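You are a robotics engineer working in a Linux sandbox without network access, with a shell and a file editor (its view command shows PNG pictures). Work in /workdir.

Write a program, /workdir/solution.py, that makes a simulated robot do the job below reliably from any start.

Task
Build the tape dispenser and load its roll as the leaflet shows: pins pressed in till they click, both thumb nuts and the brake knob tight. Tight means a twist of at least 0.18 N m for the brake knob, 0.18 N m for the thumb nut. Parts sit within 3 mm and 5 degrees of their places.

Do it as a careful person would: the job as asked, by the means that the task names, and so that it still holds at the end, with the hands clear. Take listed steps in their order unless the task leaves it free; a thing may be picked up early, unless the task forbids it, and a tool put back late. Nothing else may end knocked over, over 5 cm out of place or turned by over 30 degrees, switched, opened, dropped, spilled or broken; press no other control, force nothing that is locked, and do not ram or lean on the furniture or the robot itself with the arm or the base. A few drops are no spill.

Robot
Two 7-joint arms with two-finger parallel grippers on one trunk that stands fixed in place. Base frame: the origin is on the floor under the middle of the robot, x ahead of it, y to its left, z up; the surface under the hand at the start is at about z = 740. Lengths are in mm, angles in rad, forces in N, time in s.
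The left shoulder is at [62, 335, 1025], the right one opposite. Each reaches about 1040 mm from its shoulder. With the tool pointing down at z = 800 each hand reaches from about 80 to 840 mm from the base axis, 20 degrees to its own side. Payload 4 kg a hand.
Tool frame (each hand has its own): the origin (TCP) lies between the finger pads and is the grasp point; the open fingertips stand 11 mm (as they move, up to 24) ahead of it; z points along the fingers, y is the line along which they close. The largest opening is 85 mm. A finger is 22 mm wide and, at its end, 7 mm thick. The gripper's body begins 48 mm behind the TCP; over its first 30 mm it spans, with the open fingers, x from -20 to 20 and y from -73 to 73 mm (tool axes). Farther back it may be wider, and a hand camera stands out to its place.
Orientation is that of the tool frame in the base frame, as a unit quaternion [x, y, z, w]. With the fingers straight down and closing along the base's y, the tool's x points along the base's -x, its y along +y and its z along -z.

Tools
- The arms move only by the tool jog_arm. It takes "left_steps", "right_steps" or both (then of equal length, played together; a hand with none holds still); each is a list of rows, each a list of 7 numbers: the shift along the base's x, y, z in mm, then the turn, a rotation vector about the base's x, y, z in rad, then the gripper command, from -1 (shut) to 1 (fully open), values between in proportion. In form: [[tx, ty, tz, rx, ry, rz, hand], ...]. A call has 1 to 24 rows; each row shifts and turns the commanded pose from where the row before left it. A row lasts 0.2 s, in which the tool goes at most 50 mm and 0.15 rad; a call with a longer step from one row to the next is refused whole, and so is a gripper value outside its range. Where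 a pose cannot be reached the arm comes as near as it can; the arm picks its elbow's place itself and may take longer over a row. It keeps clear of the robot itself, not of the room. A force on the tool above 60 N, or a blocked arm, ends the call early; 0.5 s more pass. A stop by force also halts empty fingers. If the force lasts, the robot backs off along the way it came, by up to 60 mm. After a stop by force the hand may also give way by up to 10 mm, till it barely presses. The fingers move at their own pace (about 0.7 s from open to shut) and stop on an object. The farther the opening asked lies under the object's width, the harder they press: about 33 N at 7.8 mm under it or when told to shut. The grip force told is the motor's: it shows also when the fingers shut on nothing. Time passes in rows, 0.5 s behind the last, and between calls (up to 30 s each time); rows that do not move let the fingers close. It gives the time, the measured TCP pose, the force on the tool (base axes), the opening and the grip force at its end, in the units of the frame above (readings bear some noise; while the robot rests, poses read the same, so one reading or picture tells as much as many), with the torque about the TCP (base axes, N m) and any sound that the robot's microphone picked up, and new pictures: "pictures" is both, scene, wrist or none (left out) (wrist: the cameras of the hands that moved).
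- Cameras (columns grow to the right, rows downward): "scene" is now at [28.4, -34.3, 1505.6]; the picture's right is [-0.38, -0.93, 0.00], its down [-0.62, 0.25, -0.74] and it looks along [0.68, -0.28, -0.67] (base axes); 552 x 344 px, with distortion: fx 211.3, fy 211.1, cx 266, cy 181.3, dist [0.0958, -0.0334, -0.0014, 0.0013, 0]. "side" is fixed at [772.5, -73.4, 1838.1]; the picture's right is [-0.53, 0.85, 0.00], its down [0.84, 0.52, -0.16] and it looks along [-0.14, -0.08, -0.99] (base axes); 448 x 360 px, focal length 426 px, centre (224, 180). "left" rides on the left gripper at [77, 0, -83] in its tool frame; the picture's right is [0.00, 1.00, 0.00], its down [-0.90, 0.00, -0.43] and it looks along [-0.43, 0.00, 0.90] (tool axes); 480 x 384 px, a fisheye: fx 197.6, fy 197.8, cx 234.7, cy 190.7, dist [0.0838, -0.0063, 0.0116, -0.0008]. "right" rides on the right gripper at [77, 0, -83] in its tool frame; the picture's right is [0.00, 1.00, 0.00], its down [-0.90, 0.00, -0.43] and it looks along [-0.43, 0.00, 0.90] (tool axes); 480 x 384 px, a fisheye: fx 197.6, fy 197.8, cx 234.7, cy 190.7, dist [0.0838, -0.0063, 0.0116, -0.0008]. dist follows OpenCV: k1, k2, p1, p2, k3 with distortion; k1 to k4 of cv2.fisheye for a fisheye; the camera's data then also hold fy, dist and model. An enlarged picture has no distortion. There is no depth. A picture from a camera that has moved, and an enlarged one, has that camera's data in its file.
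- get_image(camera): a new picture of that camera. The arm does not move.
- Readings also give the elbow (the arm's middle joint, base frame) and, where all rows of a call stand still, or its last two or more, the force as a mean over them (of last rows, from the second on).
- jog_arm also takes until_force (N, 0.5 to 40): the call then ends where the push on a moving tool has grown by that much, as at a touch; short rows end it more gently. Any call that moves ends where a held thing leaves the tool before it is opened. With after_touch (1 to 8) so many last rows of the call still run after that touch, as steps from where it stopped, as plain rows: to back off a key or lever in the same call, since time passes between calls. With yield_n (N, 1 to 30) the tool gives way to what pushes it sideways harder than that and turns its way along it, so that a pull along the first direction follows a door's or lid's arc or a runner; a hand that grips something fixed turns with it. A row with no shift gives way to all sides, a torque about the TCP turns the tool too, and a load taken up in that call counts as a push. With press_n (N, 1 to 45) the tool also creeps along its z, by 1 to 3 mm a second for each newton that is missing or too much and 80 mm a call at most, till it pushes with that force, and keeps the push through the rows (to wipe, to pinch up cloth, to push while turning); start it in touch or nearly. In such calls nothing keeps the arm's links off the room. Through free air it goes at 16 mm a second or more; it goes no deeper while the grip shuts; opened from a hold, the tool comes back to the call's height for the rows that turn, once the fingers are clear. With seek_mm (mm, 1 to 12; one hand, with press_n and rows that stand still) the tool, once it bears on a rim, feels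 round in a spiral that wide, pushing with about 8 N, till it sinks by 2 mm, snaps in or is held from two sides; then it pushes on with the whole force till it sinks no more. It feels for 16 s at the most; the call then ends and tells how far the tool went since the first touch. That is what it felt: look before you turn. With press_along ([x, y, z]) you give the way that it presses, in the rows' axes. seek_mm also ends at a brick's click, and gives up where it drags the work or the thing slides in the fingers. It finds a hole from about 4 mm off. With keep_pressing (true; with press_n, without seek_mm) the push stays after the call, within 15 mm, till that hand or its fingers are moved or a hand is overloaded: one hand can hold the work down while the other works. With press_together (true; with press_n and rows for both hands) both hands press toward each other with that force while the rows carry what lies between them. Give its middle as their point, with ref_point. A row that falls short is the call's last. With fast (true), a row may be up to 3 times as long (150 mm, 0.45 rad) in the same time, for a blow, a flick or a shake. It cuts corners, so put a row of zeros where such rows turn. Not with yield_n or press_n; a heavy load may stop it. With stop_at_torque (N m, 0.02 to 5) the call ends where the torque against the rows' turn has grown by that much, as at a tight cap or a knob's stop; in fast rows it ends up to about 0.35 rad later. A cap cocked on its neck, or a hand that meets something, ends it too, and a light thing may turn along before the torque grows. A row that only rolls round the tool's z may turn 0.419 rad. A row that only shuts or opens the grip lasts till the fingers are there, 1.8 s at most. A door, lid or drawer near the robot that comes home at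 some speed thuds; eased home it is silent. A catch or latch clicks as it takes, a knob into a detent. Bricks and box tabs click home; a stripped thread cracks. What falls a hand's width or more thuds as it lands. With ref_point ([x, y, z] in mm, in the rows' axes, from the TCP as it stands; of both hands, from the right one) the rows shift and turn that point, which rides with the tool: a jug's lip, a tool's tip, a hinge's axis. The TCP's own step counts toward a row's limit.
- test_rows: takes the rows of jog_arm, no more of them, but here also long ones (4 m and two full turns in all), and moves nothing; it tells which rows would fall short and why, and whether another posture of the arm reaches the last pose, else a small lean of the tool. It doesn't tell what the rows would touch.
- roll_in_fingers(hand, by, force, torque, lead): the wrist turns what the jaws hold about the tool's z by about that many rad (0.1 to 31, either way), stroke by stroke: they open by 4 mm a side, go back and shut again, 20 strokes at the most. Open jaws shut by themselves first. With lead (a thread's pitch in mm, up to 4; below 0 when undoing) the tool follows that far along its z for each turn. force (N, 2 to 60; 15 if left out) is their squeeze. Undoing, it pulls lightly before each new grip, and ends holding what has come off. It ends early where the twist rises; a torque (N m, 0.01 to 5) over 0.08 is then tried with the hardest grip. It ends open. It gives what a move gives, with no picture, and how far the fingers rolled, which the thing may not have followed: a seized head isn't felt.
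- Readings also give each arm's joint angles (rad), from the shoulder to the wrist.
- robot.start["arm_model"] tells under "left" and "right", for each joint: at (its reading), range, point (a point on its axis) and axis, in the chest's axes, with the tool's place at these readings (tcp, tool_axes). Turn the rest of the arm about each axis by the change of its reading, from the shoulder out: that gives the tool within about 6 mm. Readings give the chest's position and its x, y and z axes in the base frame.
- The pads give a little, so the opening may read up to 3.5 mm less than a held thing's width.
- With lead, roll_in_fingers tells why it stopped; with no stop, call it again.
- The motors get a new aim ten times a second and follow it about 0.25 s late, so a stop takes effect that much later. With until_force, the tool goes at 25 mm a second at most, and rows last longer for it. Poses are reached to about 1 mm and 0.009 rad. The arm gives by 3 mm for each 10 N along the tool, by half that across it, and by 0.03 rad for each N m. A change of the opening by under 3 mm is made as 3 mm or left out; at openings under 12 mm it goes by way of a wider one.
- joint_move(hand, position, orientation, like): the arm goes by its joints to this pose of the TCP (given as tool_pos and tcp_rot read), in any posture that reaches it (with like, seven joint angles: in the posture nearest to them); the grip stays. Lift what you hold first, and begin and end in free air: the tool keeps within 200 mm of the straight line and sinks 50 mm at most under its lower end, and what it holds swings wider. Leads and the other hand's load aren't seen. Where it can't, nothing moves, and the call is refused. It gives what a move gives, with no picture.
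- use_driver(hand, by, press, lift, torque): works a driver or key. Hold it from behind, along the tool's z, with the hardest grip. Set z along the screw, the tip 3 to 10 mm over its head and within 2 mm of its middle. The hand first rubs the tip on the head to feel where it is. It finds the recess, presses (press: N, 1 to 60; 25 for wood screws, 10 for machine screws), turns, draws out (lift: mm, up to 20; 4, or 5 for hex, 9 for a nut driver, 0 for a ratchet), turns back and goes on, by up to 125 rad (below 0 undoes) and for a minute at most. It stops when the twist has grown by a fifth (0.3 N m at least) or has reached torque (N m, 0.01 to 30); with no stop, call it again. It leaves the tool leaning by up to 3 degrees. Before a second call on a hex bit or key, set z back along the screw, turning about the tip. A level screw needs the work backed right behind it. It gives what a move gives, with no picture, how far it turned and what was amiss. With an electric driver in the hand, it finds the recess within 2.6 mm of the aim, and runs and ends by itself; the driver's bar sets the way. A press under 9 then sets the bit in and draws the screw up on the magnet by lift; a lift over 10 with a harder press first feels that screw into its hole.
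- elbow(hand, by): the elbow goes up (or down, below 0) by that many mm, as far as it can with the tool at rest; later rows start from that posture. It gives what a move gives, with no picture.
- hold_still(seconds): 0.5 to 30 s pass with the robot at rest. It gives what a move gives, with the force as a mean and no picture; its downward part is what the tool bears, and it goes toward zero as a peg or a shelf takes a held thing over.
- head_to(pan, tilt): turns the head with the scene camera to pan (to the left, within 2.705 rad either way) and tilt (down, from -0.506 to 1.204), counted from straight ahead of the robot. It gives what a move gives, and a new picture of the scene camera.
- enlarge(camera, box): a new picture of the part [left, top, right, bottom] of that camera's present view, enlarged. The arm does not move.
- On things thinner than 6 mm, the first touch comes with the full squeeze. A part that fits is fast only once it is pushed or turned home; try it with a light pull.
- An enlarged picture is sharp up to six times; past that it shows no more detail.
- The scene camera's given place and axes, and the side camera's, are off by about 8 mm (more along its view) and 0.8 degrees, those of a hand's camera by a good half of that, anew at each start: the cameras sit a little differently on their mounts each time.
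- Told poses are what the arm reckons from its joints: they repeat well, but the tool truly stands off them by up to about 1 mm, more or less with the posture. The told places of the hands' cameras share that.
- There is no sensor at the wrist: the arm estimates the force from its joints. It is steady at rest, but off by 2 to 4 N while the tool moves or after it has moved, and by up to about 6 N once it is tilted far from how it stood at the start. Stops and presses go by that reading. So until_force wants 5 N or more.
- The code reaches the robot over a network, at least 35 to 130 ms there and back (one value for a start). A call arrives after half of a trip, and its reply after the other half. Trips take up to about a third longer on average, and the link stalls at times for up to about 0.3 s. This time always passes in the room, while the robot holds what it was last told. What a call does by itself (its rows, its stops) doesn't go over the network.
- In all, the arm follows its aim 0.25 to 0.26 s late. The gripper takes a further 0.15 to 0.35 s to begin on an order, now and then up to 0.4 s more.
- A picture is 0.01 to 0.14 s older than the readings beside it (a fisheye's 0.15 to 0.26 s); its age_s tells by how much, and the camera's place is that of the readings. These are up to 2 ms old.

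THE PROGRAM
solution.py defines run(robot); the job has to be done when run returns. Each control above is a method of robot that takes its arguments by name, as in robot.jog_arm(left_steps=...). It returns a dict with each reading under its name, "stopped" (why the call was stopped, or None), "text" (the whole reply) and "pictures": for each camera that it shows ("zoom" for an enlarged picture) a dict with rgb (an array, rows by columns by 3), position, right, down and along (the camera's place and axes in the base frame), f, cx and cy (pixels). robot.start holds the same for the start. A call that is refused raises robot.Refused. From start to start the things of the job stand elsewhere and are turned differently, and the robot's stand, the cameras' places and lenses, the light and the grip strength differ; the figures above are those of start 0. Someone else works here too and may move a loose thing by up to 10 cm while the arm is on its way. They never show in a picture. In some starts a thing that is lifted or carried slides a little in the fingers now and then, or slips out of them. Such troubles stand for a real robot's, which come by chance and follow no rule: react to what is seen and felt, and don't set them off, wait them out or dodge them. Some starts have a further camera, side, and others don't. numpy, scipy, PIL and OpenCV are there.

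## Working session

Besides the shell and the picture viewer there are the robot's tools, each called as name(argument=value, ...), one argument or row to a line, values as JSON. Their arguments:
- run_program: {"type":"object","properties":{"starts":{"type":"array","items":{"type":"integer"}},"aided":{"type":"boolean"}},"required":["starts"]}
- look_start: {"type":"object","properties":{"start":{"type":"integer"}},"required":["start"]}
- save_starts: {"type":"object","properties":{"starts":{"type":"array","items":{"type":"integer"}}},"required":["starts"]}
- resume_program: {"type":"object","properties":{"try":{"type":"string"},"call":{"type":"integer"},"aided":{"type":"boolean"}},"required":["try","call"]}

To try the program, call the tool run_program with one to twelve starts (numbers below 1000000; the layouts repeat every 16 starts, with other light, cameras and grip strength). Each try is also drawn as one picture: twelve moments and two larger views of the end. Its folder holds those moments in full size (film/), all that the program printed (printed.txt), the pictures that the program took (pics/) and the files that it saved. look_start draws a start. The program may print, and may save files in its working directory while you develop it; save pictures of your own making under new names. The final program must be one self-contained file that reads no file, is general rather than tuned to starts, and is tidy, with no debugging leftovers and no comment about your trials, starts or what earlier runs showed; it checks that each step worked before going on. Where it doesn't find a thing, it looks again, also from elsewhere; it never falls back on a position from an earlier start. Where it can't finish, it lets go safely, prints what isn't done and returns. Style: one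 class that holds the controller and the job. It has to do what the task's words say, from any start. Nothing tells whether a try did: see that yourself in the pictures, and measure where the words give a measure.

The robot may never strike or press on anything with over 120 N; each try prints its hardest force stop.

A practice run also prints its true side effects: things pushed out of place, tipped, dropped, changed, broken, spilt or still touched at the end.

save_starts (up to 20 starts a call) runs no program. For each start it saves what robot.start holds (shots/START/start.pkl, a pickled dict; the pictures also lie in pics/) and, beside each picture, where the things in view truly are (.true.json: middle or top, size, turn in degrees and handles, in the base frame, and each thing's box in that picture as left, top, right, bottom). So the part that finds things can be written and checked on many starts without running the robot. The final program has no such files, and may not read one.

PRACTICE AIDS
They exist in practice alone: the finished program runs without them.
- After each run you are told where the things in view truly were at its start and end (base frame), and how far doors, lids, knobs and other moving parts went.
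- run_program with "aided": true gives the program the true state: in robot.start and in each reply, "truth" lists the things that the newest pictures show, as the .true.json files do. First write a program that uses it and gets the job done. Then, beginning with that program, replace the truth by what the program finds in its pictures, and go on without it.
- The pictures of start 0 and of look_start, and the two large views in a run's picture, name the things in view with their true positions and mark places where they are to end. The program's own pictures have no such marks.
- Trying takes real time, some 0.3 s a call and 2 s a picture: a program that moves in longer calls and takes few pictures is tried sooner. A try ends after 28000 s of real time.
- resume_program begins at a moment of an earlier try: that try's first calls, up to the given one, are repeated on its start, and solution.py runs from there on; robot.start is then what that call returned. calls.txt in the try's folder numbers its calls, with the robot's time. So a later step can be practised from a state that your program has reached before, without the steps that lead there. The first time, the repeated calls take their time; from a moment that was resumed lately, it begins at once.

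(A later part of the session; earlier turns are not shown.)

```bash
cd /workdir && cat src/e_find.py src/e_plan.py
```

```text
# ----------------------------------------------------------------------------
# Finding things in pictures
# ----------------------------------------------------------------------------


def read_board(view, kit, bodies, usual=None):
    """Notes the board's colour in a view, and how many pixels a mm of it takes."""
    pixels = np.stack(np.meshgrid(*(np.arange(4, n, 12) for n in view.size)), axis=-1).reshape(-1, 2)
    floor, rgb, eye = on_level(view, pixels, kit[2, 3]), view.rgb[pixels[:, 1], pixels[:, 0]], view.T[:3, 3]
    plain = (np.ptp(np.log(rgb + 8), axis=-1) < 0.75) & (distance(BOARD, apply(inv(kit), floor)) < 1)
    plain[plain] = ~hidden([view.fingers, *bodies], floor[plain] + UP, eye)
    view.board = np.median(rgb[plain], axis=0) if plain.sum() > 60 or usual is None else usual
    view.scale = view.f / min(np.median(norm(floor - eye)), 600)


def plate_guesses(view, level):
    """Poses of the orange patches in a view that have the side plate's size."""
    mask = cv2.morphologyEx((likeness(view, "orange") > 0.5).astype(np.uint8), cv2.MORPH_OPEN, np.ones((5, 5)))
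    rated = []
    for contour in cv2.findContours(mask, cv2.RETR_EXTERNAL, cv2.CHAIN_APPROX_NONE)[0]:
        flat = on_level(view, contour[:, 0], level + 6)[:, :2].astype(np.float32)
        middle, (a, b), turn = cv2.minAreaRect(flat)
        misfit = abs(min(a, b) - 116) + abs(max(a, b) - 220)
        if misfit < 70:
            yaw = wrap(2 * deg(turn + 90 * (a > b))) / 2
            rated.append((misfit, pose((*middle, level), UP * yaw)))
    return [T for _, T in sorted(rated, key=lambda r: r[0])]


def fit(views, solids, T, others, slack, spans, pivot=None, step=2.0):
    """Moves solids until their edges lie on those in the views. `slack` is how far
    they may be from T, along and about the axes of `pivot`; `spans` are the
    ever shorter distances (mm) over which edges are looked for."""
    pivot = pose(body(solids, T).mid) if pivot is None else pivot
    rest = inv(pivot) @ T
    x, slack = np.zeros(6), np.array(slack)

    def placed(x):
        return pivot @ pose(x[:3], x[3:]) @ rest

    def residuals(x):
        now = placed(x)
        return np.concatenate([misses(e, now) for e in edges])

    for span in spans:
        edges = [seen_edges(v, solids, placed(x), [v.fingers, *others], step) for v in views]
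        edges = [match_edges(e, max(span * e.scale, 1.5)) for e in edges if len(e.own)]
        if edges:
            weights = np.concatenate([e.strength * np.where(e.rim, 0.3, 0.15) for e in edges])
            x = robust_solve(residuals, weights, lambda x: x / slack, x, max(0.5, 0.3 * span * edges[0].scale))
    return placed(x)


def calibrate(views, plate):
    """The camera's true place on the hand and the side plate's pose, from views of
    the plate: first by its orange outline alone, then by all its edges."""
    slack = np.concatenate([[6, 6, 6, 0.012, 0.012, 0.012], [20, 20, 3, 1e-4, 1e-4, 0.1],
                            np.tile([0.3, 0.3, 0.3, 0.001, 0.001, 0.001], len(views))])
    x = np.zeros(len(slack))

    def placed(x):
        for view, sway in zip(views, x[12:].reshape(-1, 6)):
            view.T = nudged(view.tool, sway) @ nudged(CAMERA_MOUNT, x[:6])
        return nudged(plate, x[6:12])

    def residuals(x):
        T = placed(x)
        return np.concatenate([misses(e, T) for e in edges])

    for span, rough in ((25, True), (12, True), (5, True), (3, True), (3, False), (2, False), (1.5, False),
                        (1, False), (0.5, False)):
        T = placed(x)
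        solids = SIDE_PLATE[:1] if rough else SIDE_PLATE
        edges = [seen_edges(v, solids, T, [body(NEST, T), v.fingers], 2.0) for v in views]
        edges = [e for e in edges if len(e.own)]
        for e in edges:
            match_edges(e, max(span * e.scale, 1.5), np.dstack([likeness(e.view, "orange")] * 2) if rough else None)
        weights = np.concatenate([e.strength * (e.outer if rough else 1) for e in edges])
        x = robust_solve(residuals, 0.3 * weights, lambda x: x / slack, x, max(0.5, span))
    return nudged(CAMERA_MOUNT, x[:6]), placed(x)


def edge_hits(views, solids, T, others, within_mm=0.5, step=2.0):
    """A thing's edges in each view, with how well each point of them shows just where it should."""
    edges = [seen_edges(view, solids, T, [view.fingers, *others], step) for view in views]
    edges = [e for e in edges if len(e.own)]
    for e in edges:
        tolerance = max(within_mm * e.scale, 1.0)
        match_edges(e, 2 * tolerance)
        e.hits = e.strength * np.exp(-0.5 * (e.shift / tolerance) ** 2)
    return edges


def edge_share(views, solids, T, others, within_mm=0.5):
    """The share of a thing's edges that show just where they should."""
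    edges = edge_hits(views, solids, T, others, within_mm)
    return np.concatenate([e.hits for e in edges]).mean() if edges else 0.0


def best_fit(views, kind, guesses, doubts, others, slack, pivot):
    """The best fit from some guesses at a part's pose, and its edge share. A guess has to be
    better by its doubt than the first, which is the expected one."""
    others = [b for b in others if clearance([b], guesses[0][None, :3, 3], 300.0)[0] < kind.reach + 60]
    rough = [edge_share(views, kind.solids, T, others, 1.2) - 0.5 * doubt for T, doubt in zip(guesses, doubts)]
    fits = []
    for i in {0, *np.argsort(rough)[-5:]}:
        T = fit(views, kind.solids, guesses[i], others, slack, (2.5, 1.5, 1, 0.5), pivot)
        fits.append((T, edge_share(views, kind.solids, T, others), doubts[i]))
    return max(fits, key=lambda f: f[1] - f[2])[:2]


def fit_between_pads(view, kind, T, pads, others):
    """A held part can only have slid along the pads, most likely lengthwise, and swung between them."""
    lengthwise = sorted(range(-8, 15, 2), key=abs)
    slides = np.array(list(itertools.product((0, -3, 3), lengthwise, (0, -0.12, 0.12))))
    guesses = [pads @ pose((x, 0, z), (0, swing, 0)) @ inv(pads) @ T for x, z, swing in slides]
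    doubts = np.abs(slides) @ (0.025, 0.003, 0.3) + 0.05 * slides.any(axis=1)
    return best_fit([view], kind, guesses, doubts, others, (0.4, 0.3, 0.8, 0.006, 0.015, 0.006), pads)


def fit_on_post(views, kind, T, others):
    """A part on its post can only sit too high."""
    guesses = [shifted(T, UP * z) for z in (0, 3, 6, 9)]
    return best_fit(views, kind, guesses, (0, 0.06, 0.07, 0.08), others, (0.4, 0.4, 1.5, 0.005, 0.005, 0.01),
                    pose(apply(T, kind.mid)))[0]


def beyond_table(view, kit):
    """Pixels that show the edge of the table, whose near left corner is rounded, or what lies past it."""
    pixels = np.stack(np.meshgrid(*(np.arange(0, n, 3) for n in view.size)), axis=-1).reshape(-1, 2)
    x, y, _ = apply(inv(kit), on_level(view, pixels, kit[2, 3] - BOARD_THICKNESS)).T
    corner = np.hypot(*np.maximum(np.array([TABLE_X[0] - x, y - TABLE_Y[1]]) + TABLE_ROUNDING, 0))
    return pixels[np.min([TABLE_ROUNDING - corner, y - TABLE_Y[0], TABLE_X[1] - x], axis=0) < 5]


def unfamiliar(view, bodies):
    """1 in a view, but 0 along the edges of known bodies and beyond the table."""
    mask = np.zeros(view.rgb.shape[:2], np.uint8)
    for b in (view.fingers, *bodies):
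        key = (id(b.solids), b.T.tobytes())
        if key not in view.maps:
            view.maps[key] = (beyond_table(view, b.T) if b.solids is TABLE else
                              seen_edges(view, b.solids, b.T, [], 2.0).pixels)
        col, row = np.round(view.maps[key]).astype(int).T
        mask[row, col] = 1
    return 1 - grown(mask, max(1.7 * view.scale, 2)).astype(np.float32)


def covered(view, bodies, but=lambda b, s: False):
    """1 where bodies lie in a view, but for some of their solids."""
    mask = np.zeros(view.rgb.shape[:2], np.uint8)
    for b in bodies:
        for s in b.solids:
            if s.kind != "hole" and not but(b, s):
                pixels = project(view, apply(b.T, np.vstack([c[0] for c in creases(s, 4)])))
                cv2.fillConvexPoly(mask, cv2.convexHull(np.clip(pixels, -5000, 5000).astype(np.int32)), 1)
    return grown(mask, 2)


def rating(views, kind, T, others):
    """How well the views bear out a part at a pose (about 0.8 if it is there): its edges
    show, but not as those of other things, and its colour lies inside its outline but not outside."""
    hits, new, steps = [], [], []
    for e in edge_hits(views, kind.solids, T, others):
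        sides = e.pixels + np.array([-1, 1])[:, None, None] * max(1.2 * e.scale, 2.2) * e.normal
        inside, outside = sample(likeness(e.view, kind.colour), sides)
        new.append(sample(unfamiliar(e.view, others), e.pixels[None])[0])
        hits.append(e.hits * new[-1])
        steps.append(np.column_stack([(inside - outside) * new[-1], 0.35 + 0.65 * new[-1]])[e.outer])
    if not hits:
        return 0.0
    step, weight = np.vstack(steps).sum(axis=0)
    return 0.65 * np.concatenate(hits).sum() / (0.35 + 0.65 * np.concatenate(new)).sum() + 0.35 * step / (weight + 1)


def on_floor(points, bodies, board):
    """Points dropped onto the highest floor that is under them."""
    feet = points * (1, 1, 0) + UP * (board + FLOORS[0])
    for level in board + np.array(FLOORS[1:]):
        solid = clearance(bodies, points * (1, 1, 0) + UP * (level - 1), 1.0) < 0
        feet[solid & (level < np.maximum(points[..., 2], board) + 6), 2] = level
    return feet


def spots(views, kind, bodies, kit, area):
    """Places in an area of the kit's frame where a part's colour gathers, best first."""
    (x0, x1), (y0, y1) = np.clip(area[0], *TABLE_X), np.clip(area[1], *TABLE_Y)
    xy = np.stack(np.meshgrid(np.arange(x0, x1, 2.0), np.arange(y0, y1, 2.0), [100.0]), axis=-1)[:, :, 0]
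    feet = on_floor(apply(kit, xy), bodies, kit[2, 3])
    small = [b for b in bodies if b.reach < 300]

    def floor(b, s):
        return kind.colour != "orange" and s.half[0] > 40 and (s.half[2] <= 3 or b.T[2, 3] > kit[2, 3] + 8)

    maps = [likeness(v, kind.colour) * unfamiliar(v, bodies) * (1 - covered(v, small, floor)) for v in views]
    free = [1 - grown(covered(v, [v.fingers]), 0.03 * v.f).astype(np.float32) for v in views]
    size = np.clip(1.2 * np.abs(kind.skin[:, :2]).max(), 0.4 * kind.reach, kind.reach) / 2
    beyond, best = circle(0.7 * kind.reach + 3, 0, (0, 0), 1e3)[0][:, :2], 0
    for level in (4, 12, 24, kind.height):
        total, count = 0, 0
        for view, image, shown in zip(views, maps, free):
            pixels = project(view, feet + UP * level)
            seen = within(view, pixels) * sample(shown, pixels)
            here = cv2.GaussianBlur(sample(image, pixels) * seen, (0, 0), 0.6 * size)
            around = [ndimage.shift(here, d, order=0, mode="nearest") for d in beyond]
            blob = here - np.max([a + b for a, b in zip(around[:6], around[6:])], axis=0) / 2
            total, count = total + seen * np.sqrt(np.maximum(blob, 0)), count + seen
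        best = np.maximum(best, total / (count + 0.5))
    peaks = (best >= ndimage.maximum_filter(best, int(2 * size) + 5)) & (best > 0.15)
    return feet[peaks][np.argsort(-best[peaks])]


def attitudes(kind):
    """The ways in which a part may stand, lean or lie."""
    if kind.round:
        tilts, step = ([0, 13, 27, 42, 58, 74, 90], 0.26) if kind.stands else ([*range(0, 68, 11), 75, 83, 90], 0.11)
        tilts += [] if kind.flips else [180 - tilt for tilt in tilts[:-1]]
        return [pose(turn=UP * a) @ pose(turn=(0, tilt, 0)) for tilt in deg(tilts)
                for a in np.arange(0, 2 * np.pi - 0.1, step / max(np.sin(tilt), 0.01))]
    faces = [(0, 0, 0), (0, np.pi / 2, 0), (np.pi / 2, 0, 0)] if kind.flips else [(0, 0, 0), (np.pi, 0, 0)]
    leans = [(0, 0, 0), (0.24, 0, 0), (-0.24, 0, 0), (0, 0.24, 0), (0, -0.24, 0)]
    return [pose(turn=UP * a) @ pose(turn=lean) @ pose(turn=face) for face in faces for lean in leans
            for a in np.arange(0, np.pi * (1 if kind.flips else 2), np.pi / 18)]


def evidence(view, colour, bodies, centre, cell, half):
    """Around a point, in cells of `cell` mm and for 16 directions: how strong an edge
    lies across that direction, and how much of the colour ends there."""
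    zoom = cell * view.f / norm(centre - view.T[:3, 3])
    corner = project(view, centre) - half * zoom
    grid = corner + zoom * np.stack(np.meshgrid(*[np.arange(2 * half + 1)] * 2), axis=-1)
    soft, like = (sample(cv2.GaussianBlur(a, (0, 0), 0.5 * zoom), grid) for a in (view.soft, likeness(view, colour)))
    gy, gx = np.gradient(soft, axis=(0, 1))
    edges, ends = [], []
    for a in np.arange(16) * np.pi / 8:
        c, s = np.cos(a), np.sin(a)
        across = np.maximum(norm(c * gx + s * gy) - 0.7 * norm(c * gy - s * gx), 0)
        edges.append(cv2.GaussianBlur(across / (across + 0.06), (0, 0), 0.6))
        inside, outside = (ndimage.shift(like, (k * s, k * c), order=1) for k in (1.8, -1.8))
        ends.append(inside - outside)
    weight = within(view, grid) * (0.25 + 0.75 * sample(unfamiliar(view, bodies), grid))
    return Bag(view=view, corner=corner, zoom=zoom, maps=np.array([edges, ends]) * weight)


def scan(views, kind, foot, bodies, radius):
    """Tries a part in every attitude near a point on the board; the poses, best first."""
    cell = np.clip(kind.reach / 16, 1.0, 2.2)
    sway = int((radius + 16) / cell)
    half = sway + int((1.35 * kind.reach + 20) / cell)
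    fields = [evidence(view, kind.colour, bodies, foot + UP * 15, cell, half) for view in views]
    shifts = lattice((-radius, radius), (-radius, radius), (0, 0), cell)
    shifts = np.vstack([shifts + UP * z for z in range(-12, 13, 4)])
    rated, screens = [], [b for b in bodies if b.reach < 300]
    extent = int((radius + kind.reach) / 2) + 2
    cells = 2.0 * (np.moveaxis(np.indices((2 * extent + 1, 2 * extent + 1, extent + 8)), 0, -1) - (extent, extent, 7))
    depth = np.maximum(-clearance(bodies, foot + cells, 0.0) - 1.5, 0)
    probes = kind.bulk[::max(len(kind.bulk) // 40, 1)]
    for A in attitudes(kind):
        lowest = apply(A, kind.skin - kind.mid)[:, 2].min()
        T = shifted(A @ pose(-kind.mid), foot - UP * lowest)
        index = np.round((shifts[:, None] + apply(T, probes) - foot - cells[0, 0, 0]) / 2).astype(int)
        sunk = depth[tuple(np.clip(index, 0, np.array(depth.shape) - 1).T)].max(axis=0)
        mid, total = apply(T, kind.mid), -0.08 * len(views) * sunk
        for f in fields:
            e = seen_edges(f.view, kind.solids, T, screens, 3 * cell)
            if not e.outer.any():
                continue
            col, row = np.clip(np.round((e.pixels - f.corner) / f.zoom) - sway, 0, 2 * (half - sway)).astype(int).T
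            way = np.round(np.arctan2(e.normal[:, 1], e.normal[:, 0]) * 8 / np.pi).astype(int) % 16
            windows = np.lib.stride_tricks.sliding_window_view(f.maps, (2 * sway + 1,) * 2, axis=(2, 3))
            score = 1.5 * windows[0, way, row, col].mean(axis=0) + windows[1, way, row, col][e.outer].mean(axis=0)
            moved = (project(f.view, mid + shifts) - project(f.view, mid)) / f.zoom + sway
            total += sample(score.astype(np.float32), moved[None])[0]
        rated.append((total.max(), shifted(T, shifts[total.argmax()])))
    return [T for _, T in sorted(rated, key=lambda r: -r[0])]


def turn_between(kind, A, B):
    """The angle between two poses of a part, its symmetry aside."""
    if kind.round:
        a = angle(A[:3, 2], B[:3, 2])
        return min(a, np.pi - a) if kind.flips else a
    return min(norm(offset(A, B @ twin)[3:]) for twin in kind.twins)


def levelled(kind, T, bodies, board):
    """The nearest pose in which a part stands or lies level on what is under it."""
    up = T[2, :3] * (np.abs(T[2, :3]) == np.abs(T[2, :3]).max())
    if kind.round and not up[2]:
        up = T[2, :3] * (1, 1, 0)
    up, mid = T[:3, :3] @ up, apply(T, kind.mid)
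    T = pose(mid, unit(np.cross(up, UP)) * angle(up, UP)) @ shifted(T, -mid)
    return shifted(T, UP * (on_floor(mid[None], bodies, board)[0, 2] - apply(T, kind.skin)[:, 2].min()))


def search(views, kind, foot, bodies, board, expected=None):
    """The best pose of a part near a point on the floor, and its rating. Close views come
    with an expected pose; a doubtful fit in them is shaken, as glints and shadows may mislead it."""
    views = [v for v in views if within(v, project(v, foot + UP * 10), -10)]
    if not views:
        return None, 0.0
    bodies = [b for b in bodies if clearance([b], foot[None], 200.0)[0] < kind.reach + 90]

    def refined(T, flat):
        slack = (5, 5, 0.5, 0.001, 0.001, 0.15) if flat else (5, 5, 4 if len(views) > 1 else 1.5, 0.15, 0.15, 0.15)
        T = levelled(kind, T, bodies, board) if flat else T
        T = fit(views, kind.solids, T, bodies, slack, (4, 2.5, 1.5, 1, 0.6))
        gap = clearance(bodies, apply(T, kind.bulk)).min()
        return T, rating(views, kind, T, bodies) + 0.04 * flat - 0.03 * max(gap - 2, 0) - 0.06 * max(-gap - 1.5, 0)

    poses = scan(views, kind, foot, bodies, 18.0 if expected is None else 12.0)
    again = np.append(apply(poses[0], kind.mid)[:2], foot[2])
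    if norm(again - foot) > 9:
        poses = scan(views, kind, again, bodies, 10.0)
    level = [T for T in poses if np.abs(T[2, :3]).max() > 0.999 or kind.round and abs(T[2, 2]) < 0.01]
    rated = [] if expected is None else [refined(expected, False), refined(expected, True)]
    for candidates, count, flat in ((poses, 5, False), (level, 3, True)):
        tried = []
        for T in candidates:
            if len(tried) < count and all(turn_between(kind, T, t) > min(0.42, 12 / kind.reach) for t in tried):
                tried.append(T)
                rated.append(refined(T, flat))
    best = max(rated, key=lambda r: r[1])
    for shake in np.random.default_rng(0).normal(size=(60, 6)) * (2, 2, 3, 0.1, 0.1, 0.08):
        if expected is not None and 0.35 < best[1] < 0.66:
            T = nudged(best[0] @ pose(kind.mid), shake) @ pose(-kind.mid)
            best = max(best, refined(T, False), key=lambda r: r[1])
    return best



# ----------------------------------------------------------------------------
# Choosing a grasp that serves both for taking a part and for putting it down
# ----------------------------------------------------------------------------


def loose_gap(width):
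    """The least opening at which the jaws are free of a part."""
    return float(np.clip(width + 8, 14, OPEN))


def standoff(kind, T, tool):
    """How far the tool has to go back for its fingertips to be well clear of a part."""
    own = apply(inv(tool) @ T, kind.skin)
    return fingertip(20) - own[np.abs(own[:, 0]) < 15, 2].min(initial=fingertip(20)) + 18


def grazing_depths(tool, width, skin):
    """How far a tool can go along its z till its fingertips graze the floor on which a thin part rests."""
    pads = apply(tool, pad_points(width))
    ups = [up for up in np.vstack([np.eye(3), -np.eye(3)]) if tool[:3, 2] @ up < -0.5 and np.ptp(skin @ up) < 9]
    return [((skin @ up).min() + 0.5 - (pads @ up).min()) / (tool[:3, 2] @ up) for up in ups]


def extra_depth(kind, T, pads, world, tries):
    """Fingertips that shut on a low part have to brush the floor beside it, harder with each try."""
    low = np.ptp(apply(T, kind.skin)[:, 2]) < 9
    gap = clearance(world, pads - UP * 3).min() + 3
    return gap + 0.5 * min(tries, 4) if low and gap < 2.6 else 0.0


def grasps(kind):
    """Tool poses in a part's frame, with the jaws' width, the lean from the part's
    axis, whether the tool is on that axis, and a cost for how poor the hold is."""
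    if not hasattr(kind, "grasps"):
        rows = []
        for turn, aside, width, low, high, half in kind.holds:
            frame, tip = pose(turn=UP * turn) @ pose((0, aside, 0)), fingertip(width)
            patch = apply(frame, lattice((-half, half), (0, 0), (low, high), 1.0))
            wanted = min(0.8 * (high - low), 17)
            hull = hull_points(loose_gap(width))
            depths = np.arange(-6, 17, 1.5 if high - low < 16 else 3)
            for side, lean, across in itertools.product(
                    (0, np.pi)[:2 if len(kind.twins) == 1 else 1], deg(np.arange(-172.5, 181, 7.5)), (0, -4, 4, -8, 8)):
                base = frame @ pose(UP * (low + high) / 2) @ pointing_down(side, lean) @ pose((across, 0, -tip))
                for depth in (*depths, *grazing_depths(base, width, kind.skin)):
                    tool = base @ pose(UP * depth)
                    x, _, z = apply(inv(tool), patch).T
                    held = (np.abs(x) <= 10) & (z <= tip - 0.5) & (z >= tip - 30)
                    length = np.ptp(patch[held, 2]) if held.any() else 0
                    if (length >= wanted * (0.55 if kind.stands else 0.25)
                            and distance(kind.solids, apply(tool, hull)).min() > 3):
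                        cost = (3 * max(1 - length / wanted, 0) + 0.05 * abs(x[held].mean()) + 0.03 * abs(across)
                                + 0.02 * abs(tip - z[held].mean() - 9) + (width > 60))
                        rows.append((tool, width, lean, across == 0 and abs(lean) < 0.01, cost))
        tools, widths, leans, coaxial, costs = map(np.array, zip(*rows))
        kind.grasps = Bag(tools=tools, widths=widths, leans=leans, coaxial=coaxial, costs=costs)
    return kind.grasps


def strain(arm, tools, rise):
    """A cost for how awkward tool poses are for an arm, also `rise` mm higher; inf if out of reach."""
    joints, room = posture(arm, tools)
    room = np.minimum(room, posture(arm, pose(UP * rise) @ tools)[1])
    lean, roll = angle(tools[..., :3, 2], -UP), np.abs(np.arcsin(np.clip(tools[..., 2, 1], -1, 1)))
    cost = 4 * np.maximum(0.2 - room, 0) + 0.8 * lean ** 2 + 2 * roll + 0.1 * joints[..., 6] ** 2
    return np.where((room > 0) & (lean < deg(68)), cost, np.inf)


def crowding(tools, width, world, thin):
    """A cost for how near the hand comes to other things, shut on a part and loose; inf if too near."""
    gaps = (width, loose_gap(width))
    pads = spread(tools, np.vstack([pad_points(g) for g in gaps]))
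    hull = spread(tools, hull_points(gaps[1]))
    room = np.minimum(clearance(world, pads, 8.0).min(axis=1), clearance(world, hull, 11.0).min(axis=1) - 3)
    ground = clearance([b for b in world if b.reach < 300], pads, 8.0).min(axis=1)
    cost = 0.03 * (8 - room) + 0.6 * np.maximum(2 - room, 0) + 0.02 * (8 - ground) ** 2
    return np.where(room > (0.2 if thin else 0.9), cost + 2 * np.maximum(0.9 - room, 0), np.inf)


def cheapest(tools, costs, kind, width, world):
    """The index and cost of the best of some tool poses, crowding included."""
    best = (None, np.inf)
    order = np.argsort(costs)
    for chunk in np.split(order, range(8, len(order), 16)):
        chunk = chunk[costs[chunk] < best[1]]
        if len(chunk):
            total = costs[chunk] + crowding(tools[chunk], width, world, np.ptp(kind.skin, axis=0).min() < 9)
            best = min(best, (chunk[total.argmin()], total.min()), key=lambda b: b[1])
    return best


def squared_up(kind, T):
    """A round part's pose, spun so that its y axis is level."""
    up = T[2, :3] if abs(T[2, 2]) < 0.995 else T[0, :3]
    return T @ pose(turn=UP * np.arctan2(up[1], up[0])) if kind.round else T


def best_move(arm, kind, T, targets, target_costs, grasp_costs, rise, world, tried):
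    """The cheapest way to take a part at T and bring it to one of the target poses,
    if possible with the tool turned unlike in the `tried` poses."""
    g = grasps(kind)
    usable = np.flatnonzero(np.isfinite(grasp_costs))
    sources = squared_up(kind, T) @ kind.twins
    picks = sources @ g.tools[usable, None]
    pick_costs = strain(arm, picks, 60) + sum(np.abs(picks - old)[..., :3, :3].max(axis=(2, 3)) < 0.3 for old in tried)
    reached = np.isfinite(pick_costs.min(axis=1))
    usable, picks, pick_costs = usable[reached], picks[reached], pick_costs[reached]
    places = targets @ g.tools[usable, None]
    place_costs = strain(arm, places, rise) + target_costs
    own = (g.costs + grasp_costs)[usable]
    bounds = own + pick_costs.min(axis=1) + place_costs.min(axis=1)
    best = Bag(cost=np.inf)
    for i in np.argsort(bounds):
        if bounds[i] >= best.cost - 0.15:
            break
        width = g.widths[usable[i]]
        a, taking = cheapest(picks[i], pick_costs[i], kind, width, world)
        if own[i] + taking + place_costs[i].min() < best.cost:
            b, putting = cheapest(places[i], place_costs[i], kind, width, world)
            if own[i] + taking + putting < best.cost:
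                best = Bag(cost=own[i] + taking + putting, width=width, source=sources[a],
                           grasp=g.tools[usable[i]], target=targets[b], choice=b)
    return best
```

```bash
cd /workdir && cat src/c_kit.py src/f_ctl.py
```

```text
# ----------------------------------------------------------------------------
# The kit. Its frame lies under the middle of the side plate, on the board:
# x toward the leaflet, y toward the wiper's slot. A part's frame is at its foot.
# ----------------------------------------------------------------------------

TABLE_Z = 740.0
TABLE_X, TABLE_Y, TABLE_ROUNDING = (-400, 400), (-600, 600), 180
BOARD_THICKNESS = 12.0
BOARD_X, BOARD_Y = (-145, 185), (-430, 430)
STUDS = ((36, 80), (36, 26))
BOSSES = ((-38, 78), (-38, 30))
SPINDLE = (0, -52)
SLOT = (0, 99)
PIN_HOLDERS = ((-90, 200), (-90, 260))
WIPER_HOLDER = (-90, 330)
WASHER_STAND = (130, -200)
FLOORS = (-BOARD_THICKNESS, 0, 6, 39, 61, 63)  # table, board, side plate; hub, roll and cheek plate once fitted
POST_HEIGHT = 76.0
PITCH = 1.25
THREAD = 6 * PITCH


def slot_walls(at, low, high):
    x, y = at
    return [wall for s in (-1, 1) for wall in (
        block((x - 15.6, x + 15.6), (y + 2.6 * s, y + 5.6 * s), (low, high)),
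        block((x + 12.6 * s, x + 15.6 * s), (y - 2.6, y + 2.6), (low, high)))]


def knurled(radius, neck, height):
    rib = radius + 0.4
    return turned([(4.3, 0), (neck - 0.6, 0), (neck, 0.6), (neck, 3.4), (radius, 3.4), (rib, 4.4),
                   (rib, height - 1), (radius, height), (4.3, height)])


SIDE_PLATE = [
    block((-58, 58), (-110, 110), (0, 6)),
    *(turned([(0, 6), (4, 6), (4, 74), (3, 76), (0, 76)], at) for at in (*STUDS, SPINDLE)),
    *(turned([(4.2, 6), (8, 6), (8, 11.2), (7.2, 12), (4.2, 12)], at) for at in BOSSES),
    *slot_walls(SLOT, 6, 18)]
NEST = [
    *(block((59 * s, 67 * s), y, (0, 8)) for s in (-1, 1) for y in ((-111, -81), (-18, 18), (81, 111))),
    *(block(x, (111 * s, 119 * s), (0, 8)) for s in (-1, 1) for x in ((-67, -29), (-18, 18), (29, 67)))]
HOLDERS = [
    *([tube(4.4, 11, 0, 20, at=at)] for at in PIN_HOLDERS),
    slot_walls(WIPER_HOLDER, 0, 14),
    [block((WASHER_STAND[0] - 30, WASHER_STAND[0] + 30), (WASHER_STAND[1] - 6, WASHER_STAND[1] + 6), (0, 8))]]
BOARD = [block(BOARD_X, BOARD_Y, (-BOARD_THICKNESS, 0))]
LETTERING = [block((x, x + 2.7), (293, 407), (-1, 0)) for x in (-141, -135.7)]
TABLE = [block((-450, 450), (-800, 800), (-80, -BOARD_THICKNESS))]
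LEAFLET = [block((0, 30), (-230, 230), (0, 330))]
LEAFLET_POSE = pose((194, 0, -BOARD_THICKNESS), (0, 0.56, 0))


def kind(name, colour, solids, holds, entry, spins=24, flips=False, stands=True, screws=False):
    """holds: (turn about z, offset along the closing line, width, lowest z, highest z,
    half length) of each place that the jaws can take; entry: the height over the board
    at which the part meets what it goes onto; spins, flips: its symmetry."""
    shape = body(solids, np.eye(4))
    height = 2 * shape.mid[2]
    twins = [pose(turn=UP * 2 * np.pi * i / spins) for i in range(spins)]
    if flips:
        twins += [t @ pose(UP * height, (np.pi, 0, 0)) for t in twins]
    skin = np.vstack([c[0] for s in solids if s.kind != "hole" for c in creases(s, 6)])
    grid = lattice(*zip(skin.min(axis=0) + 1, skin.max(axis=0) - 1), max(shape.reach / 10, 3))
    return Bag(name=name, colour=colour, solids=solids, holds=holds, entry=entry, height=height,
               mid=shape.mid, reach=shape.reach, round=spins > 2, flips=flips, stands=stands,
               screws=screws, twins=np.array(twins), skin=skin,
               bulk=np.vstack([skin, grid[distance(solids, grid) < 0]]))


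PIN = kind("axle pin", "steel",
           [turned([(0, 0), (2.5, 0), (4, 2.5), (4, 63.5), (2.5, 66), (0, 66)])],
           [(0, 0, 8, 36, 63, 0)], 12, flips=True, stands=False)
PRESSURE_ROLLER = kind("pressure roller", "black", [tube(4.5, 14, 0, 44)],
                       [(0, 0, 28, 16, 43, 0)], 68, flips=True)
GUIDE_ROLLER = kind("guide roller", "white", [tube(4.5, 10, 0, 44)],
                    [(0, 0, 20, 16, 43, 0)], 68, flips=True)
HAND_GRIP = kind("hand grip", "black",
                 [block((-12, 12), (-40, 40), (0, 52)), hole(4.7, 0, 52, (0, 27)), hole(4.7, 0, 52, (0, -27))],
                 [(np.pi / 2, 0, 24, 22, 52, 8), (0, 0, 80, 16, 44, 8)], 76, spins=2, flips=True)
WIPER = kind("tape wiper", "blue", [block((-12, 12), (-2, 2), (0, 50))],
             [(0, 0, 4, 26, 50, 4), (np.pi / 2, 0, 24, 26, 50, 2)], 18, spins=2, flips=True, stands=False)
CHEEK = kind("cheek plate", "orange",
             [block((-52, 52), (-50, 50), (0, 5)), block((-8, 4), (-20, 20), (5, 21)),
              *(hole(4.85, 0, 5, (x + 2, y - 58)) for x, y in (*STUDS, *BOSSES))],
             [(np.pi / 2, 2, 12, 7, 21, 6)], 76, spins=1)
NUT = kind("thumb nut", "black", [knurled(12, 8.6, 15)], [(0, 0, 24.5, 3.4, 15, 0)], 76, screws=True)
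WASHER = kind("brake washer", "white", [tube(4.6, 17, 0, 4, 0.6)], [(0, 0, 34, 0, 4, 0)], 76, flips=True)
HUB = kind("roll hub", "orange",
           [turned([(4.5, 0), (44, 0), (44, 3), (37.6, 3), (37.6, 23.6), (34, 29), (13.5, 29),
                    (13.5, 43.2), (12.7, 44), (4.5, 44)])],
           [(0, 0, 27, 31, 44, 0)], 76)
ROLL = kind("tape roll", "green", [tube(38.1, 50, 0, 48), hole(41.1, 0, 48, (0, 0))],
            [(0, 43.4, 13, 29, 48, 0), (0, -43.4, 13, 29, 48, 0)], 39, flips=True)
COLLAR = kind("brake collar", "brass", [tube(4.6, 11, 0, 12)], [(0, 0, 22, 1, 11.5, 0)], 76, flips=True)
KNOB = kind("brake knob", "red", [knurled(16, 11, 18)], [(0, 0, 32.5, 3.4, 18, 0)], 76, screws=True)

# The leaflet's steps in order: what goes where, and where the kit holds it, if anywhere.
STEPS = (
    (PIN, (*BOSSES[1], 2), (*PIN_HOLDERS[0], 0)),
    (PIN, (*BOSSES[0], 2), (*PIN_HOLDERS[1], 0)),
    (GUIDE_ROLLER, (*BOSSES[1], 12), None),
    (PRESSURE_ROLLER, (*BOSSES[0], 12), None),
    (HAND_GRIP, (36, 53, 6), None),
    (WIPER, (*SLOT, 6), (*WIPER_HOLDER, 0)),
    (CHEEK, (-2, 58, 58), None),
    (NUT, (*STUDS[0], 63), None),
    (NUT, (*STUDS[1], 63), None),
    (WASHER, (*SPINDLE, 6), (*WASHER_STAND, 8)),
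    (HUB, (*SPINDLE, 10), None),
    (ROLL, (*SPINDLE, 13), None),
    (COLLAR, (*SPINDLE, 54), None),
    (KNOB, (*SPINDLE, 66), None))


# ----------------------------------------------------------------------------
# The controller and the job
# ----------------------------------------------------------------------------

ATTEMPTS = 12
HOVER = 14.0
BOARD_STRIP, STRIPS = (-230, 220), ((-260, 190), (-420, 30), (-150, 300))
TWIST = 0.33
STILL = np.zeros(6)


def twist_reached(reply):
    """The twist (N m) at which a call of roll_in_fingers ended, or 0."""
    if "rose to the torque" in reply["text"]:
        return TWIST
    told = re.search(r"at about ([0-9.]+) N m", reply["text"])
    return float(told[1]) if told else 0.0


class Setback(Exception):
    """A step did not work out; it may be tried again."""


class DispenserBuilder:
    """Builds the tape dispenser with two arms and their hand cameras."""

    def __init__(self, robot):
        self.robot = robot
        self.state = dict(robot.start)
        chest = np.array(robot.start["chest position"])
        self.arm = {h: arm_lengths(robot.start["arm_model"][h], chest) for h in HANDS}
        self.lens = {h: robot.start["pictures"][h] for h in HANDS}
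        self.mount = {h: CAMERA_MOUNT for h in HANDS}
        self.opening = {h: OPEN for h in HANDS}
        self.active = None
        self.kit = pose((600, 0, TABLE_Z + BOARD_THICKNESS))
        self.plate = None
        self.reckoning = {}
        self.board_colour = {}
        self.parts = [Bag(kind=k, goal=pose(goal), store=store and pose(store), T=None, seat=None, done=False,
                          trail=[], mistaken=[], tried=[]) for k, goal, store in STEPS]
        self.held = None
        self.clicked = False

    # ---- moving ------------------------------------------------------------

    def call(self, control, **arguments):
        try:
            reply = getattr(self.robot, control)(**arguments)
        except self.robot.Refused as why:
            raise Setback(f"{control} was refused ({why})") from why
        self.state.update(reply)
        self.clicked |= bool(re.search("heard:.*(snap|click)", reply["text"]))
        return reply

    def tool(self, hand):
        turn = Rotation.from_quat(self.state[f"{hand}_tcp_rot"]).as_rotvec()
        return pose(self.state[f"{hand}_tool_pos"], turn)

    def gap(self, hand):
        return self.state[f"{hand}_finger_gap"]

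    def jog(self, hand, steps, **options):
        """Plays steps (shift and turn) with the present grip; returns the last reply."""
        grip = float(np.clip(2 * self.opening[hand] / OPEN - 1, -1, 1))
        rows = [[*map(float, step), grip] for step in steps]
        for first in range(0, len(rows), 24):
            reply = self.call("jog_arm", pictures="none", **{f"{hand}_steps": rows[first:first + 24]}, **options)
            if reply["stopped"] or "out of reach" in reply["text"]:
                break
        return reply

    def set_opening(self, hand, opening):
        self.opening[hand] = opening
        self.jog(hand, [STILL])

    def follow(self, hand, corners, shift=45.0, turn=0.14, **options):
        """Goes in straight lines through poses, and rests briefly at each."""
        last, steps = self.tool(hand), []
        for corner in corners:
            for T in between(self.arm[hand], last, corner, shift, turn):
                steps.append(offset(last, T))
                last = T
            steps.append(STILL)
        return self.jog(hand, steps, **options)

    def is_at(self, hand, T, tolerance=4.0):
        miss = offset(self.tool(hand), T)
        return norm(miss[:3]) < tolerance and norm(miss[3:]) < 0.04

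    def swing_to(self, hand, T):
        """Goes by the joints, into the elbow-up posture."""
        self.call("joint_move", hand=hand, position=T[:3, 3].tolist(),
                  orientation=Rotation.from_matrix(T[:3, :3]).as_quat().tolist(),
                  like=posture(self.arm[hand], T)[0].tolist())

    def rest_pose(self, hand):
        side = self.arm[hand].side
        return pose((380, 470 * side, TABLE_Z + 290)) @ pointing_down(0.4 * side)

    def use(self, hand):
        """Only one arm is over the table at a time, and places are by its own reckoning."""
        other = self.active
        if other not in (None, hand):
            self.travel(other, self.rest_pose(other))
            self.reckoning[other] = self.kit, self.plate
            self.kit, self.plate = self.reckoning.get(hand, self.reckoning[other])
        self.active = hand

    def world(self, without=None):
        """What the hand has to keep off, and what may hide a part."""
        fixed = [body(s, self.kit) for s in (TABLE, BOARD, LETTERING, NEST, *HOLDERS)]
        fixed.append(body(LEAFLET, self.kit @ LEAFLET_POSE))
        if self.plate is not None and without is not SIDE_PLATE:
            fixed.append(body(SIDE_PLATE, self.plate))
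        held = self.held.part if self.held else None
        return fixed + [body(p.kind.solids, p.T if p.seat is None else self.plate @ p.seat) for p in self.parts
                        if p.T is not None and p is not without and p is not held]

    def room(self, hand, poses, world):
        """The least distance of the hand, and what it holds, from the world at each pose."""
        points = [pad_points(self.gap(hand)), hull_points(self.gap(hand))]
        if self.held and hand == self.held.hand:
            points.append(apply(self.held.T, self.held.part.kind.skin))
        return clearance(world, spread(np.array(poses), np.vstack(points))).min(axis=1)

    def route(self, hand, goal):
        """The lowest way to a pose that keeps clear of everything. A long one also
        keeps over the height of the loose parts, since one may have been moved."""
        arm, start, world = self.arm[hand], self.tool(hand), self.world()
        needed = min(20.0, self.room(hand, [start, goal], world).min() - 1.5)
        strewn = world + [body(TABLE, shifted(self.kit, UP * 52))] * int(norm(offset(start, goal)[:2]) > 70)
        for level in (None, 110, 140, 170, 200, 240):
            corners = [goal]
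            if level:
                corners = [pulled_in(arm, shifted(T, UP * max(self.kit[2, 3] + level - T[2, 3], 0)))
                           for T in (start, goal)] + corners
            legs = [between(arm, a, b, 10, 0.1) for a, b in zip([start] + corners, corners)]
            crossing = self.room(hand, legs[len(legs) // 2], strewn).min()
            if crossing >= (20.0 if level else needed) and self.room(hand, sum(legs, []), world).min() >= needed:
                break
        return [b for a, b in zip([start] + corners, corners) if norm(offset(a, b)) > 0.02] or [goal]

    def travel(self, hand, goal):
        """Goes to a pose in free air. If the joints run out on the way, the arm
        changes its posture high over the table and comes down from there."""
        pace = dict(shift=30.0, turn=0.12) if self.held else {}
        for attempt in range(3):
            self.follow(hand, self.route(hand, goal), **pace)
            self.check_hold()
            if self.is_at(hand, goal):
                return
            if "force" in (self.state["stopped"] or "") or norm(self.state[f"{hand}_force"]) > 14:
                raise Setback("something is in the way")
            if attempt or self.state["stopped"] or "out of reach" in self.state["text"]:
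                high = [pulled_in(self.arm[hand], shifted(T, UP * max(self.kit[2, 3] + 230 - T[2, 3], 0)))
                        for T in (self.tool(hand), goal)]
                self.follow(hand, high[:1], **pace)
                try:
                    self.swing_to(hand, high[1])
                except Setback:
                    self.swing_to(hand, self.rest_pose(hand))
        raise Setback("the arm did not get to a pose")

    # ---- looking -----------------------------------------------------------

    def picture(self, hand, points, margin=0.0):
        """An enlarged picture that takes in the given points, and `margin` mm around them."""
        lens, tool = self.lens[hand], self.tool(hand)
        p = apply(inv(tool @ self.mount[hand]), points)
        flat = np.clip(p[:, :2] / np.maximum(p[:, 2:], 1), -1.6, 1.6)
        mid = (flat.max(axis=0) + flat.min(axis=0)) / 2
        half = max(np.ptp(flat, axis=0).max() / 2 + margin / max(p[:, 2].mean(), 50), 0.19)
        corners = mid + half * np.array([[-1, -1], [1, -1], [-1, 1], [1, 1]])
        K = np.array([[lens["f"], 0, lens["cx"]], [0, lens["fy"], lens["cy"]], [0, 0, 1]])
        u, v = cv2.fisheye.distortPoints(corners[None], K, np.array(lens["dist"], float))[0].T
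        height, width = lens["rgb"].shape[:2]
        left, top = np.clip([max(u[0], u[2]), max(v[0], v[1])], 0, (width - 40, height - 40))
        right, bottom = np.clip([min(u[1], u[3]), min(v[2], v[3])], (left + 40, top + 40), (width, height))
        reply = self.robot.enlarge(camera=hand, box=[int(round(b)) for b in (left, top, right, bottom)])
        view = make_view(reply["pictures"]["zoom"], tool, self.mount[hand])
        view.hand, view.fingers = hand, body(finger_solids(self.gap(hand) - 1.8 * bool(self.held)) + PALM, tool)
        read_board(view, self.kit, self.world(), self.board_colour.get(hand))
        self.board_colour[hand] = view.board
        self.keep(view)  #dev
        return view

    def camera_pose(self, target, heading, lean, aside, distance):
        """The tool pose that sees a target from a distance, `aside` rad off the
        tool's z toward the fingers."""
        T = pointing_down(heading, lean)
        ray = T[:3, :3] @ (-np.sin(aside), 0, np.cos(aside))
        return shifted(T, target - distance * ray - T[:3, :3] @ CAMERA_MOUNT[:3, 3])

    def view_from(self, hand, T, points, margin=0.0):
        self.use(hand)
        if not self.is_at(hand, T, 0.1):
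            self.travel(hand, pulled_in(self.arm[hand], T))
        self.jog(hand, [STILL])
        return self.picture(hand, points, margin)

    def stations(self, hand, target, distance, part=None):
        """Two tool poses that see a target from well different sides, with nothing in the way."""
        arm, world = self.arm[hand], self.world(part)
        bearing = np.arctan2(*(target - arm.shoulder)[1::-1])
        tools = np.array([self.camera_pose(target, bearing + heading, lean, aside, distance * farther)
                          for heading in np.arange(-1.5, 1.6, 0.5) for lean in (0, 0.3, 0.6, 0.9)
                          for aside in (0.0, 0.2, 0.4) for farther in (1, 1.35)])
        eyes = (tools @ CAMERA_MOUNT)[:, :3, 3]
        ring = circle(12, 0, (0, 0), 20)[0] + target
        blocked = np.array([hidden([b for b in world if b.reach < 300], ring, eye).mean() for eye in eyes])
        slant = angle(eyes - target, UP)
        costs = (0.5 * strain(arm, tools, 0) + 3 * blocked + norm(eyes - target) / distance
                 + 4 * (slant - 0.5) ** 2 + 0.5 * np.maximum(30 - self.room(hand, tools, self.world()), 0))
        pairs = costs[:, None] + costs + 6 * np.maximum(0.8 - angle(eyes[:, None] - target, eyes - target), 0)
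        pair = tools[list(np.unravel_index(pairs.argmin(), pairs.shape))]
        return sorted(pair, key=lambda T: norm(offset(self.tool(hand), T) * (1, 1, 1, 200, 200, 200)))

    def tile_views(self, hand, depth):
        """Wide pictures of this hand's half of a strip of the table, each from two places."""
        side, views = self.arm[hand].side, []
        stations = [self.kit @ pose((depth[0] + 140, side * y, 300)) @ pointing_down(0, 0.12) for y in (120, 380)]
        for station in sorted(stations, key=lambda T: norm(T[:3, 3] - self.tool(hand)[:3, 3])):
            inner, outer = (apply(self.kit, lattice(depth, (side * y - 170, side * y + 170), (0, 0), 450))
                            for y in (100, 380))
            views += [self.view_from(hand, station, inner), self.picture(hand, outer)]
        return views

    def plate_views(self, hand, turn):
        """The side plate from several heights and sides."""
        target, arm = apply(self.plate, (0, 0, 20)), self.arm[hand]
        bearing = np.arctan2(*(target - arm.shoulder)[1::-1]) + turn
        corners = apply(self.plate, lattice((-70, 70), (-122, 122), (0, 0), 300))
        return [self.view_from(hand, self.camera_pose(target, bearing + heading, lean, aside, far), corners)
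                for heading, lean, aside, far in ((-1.5, 0, 0.3, 250), (-1.0, 0.45, 0, 270), (0, 0.1, 0.1, 360),
                                                  (0, 0.55, -0.05, 280), (1.5, 0, 0.3, 250))]
```

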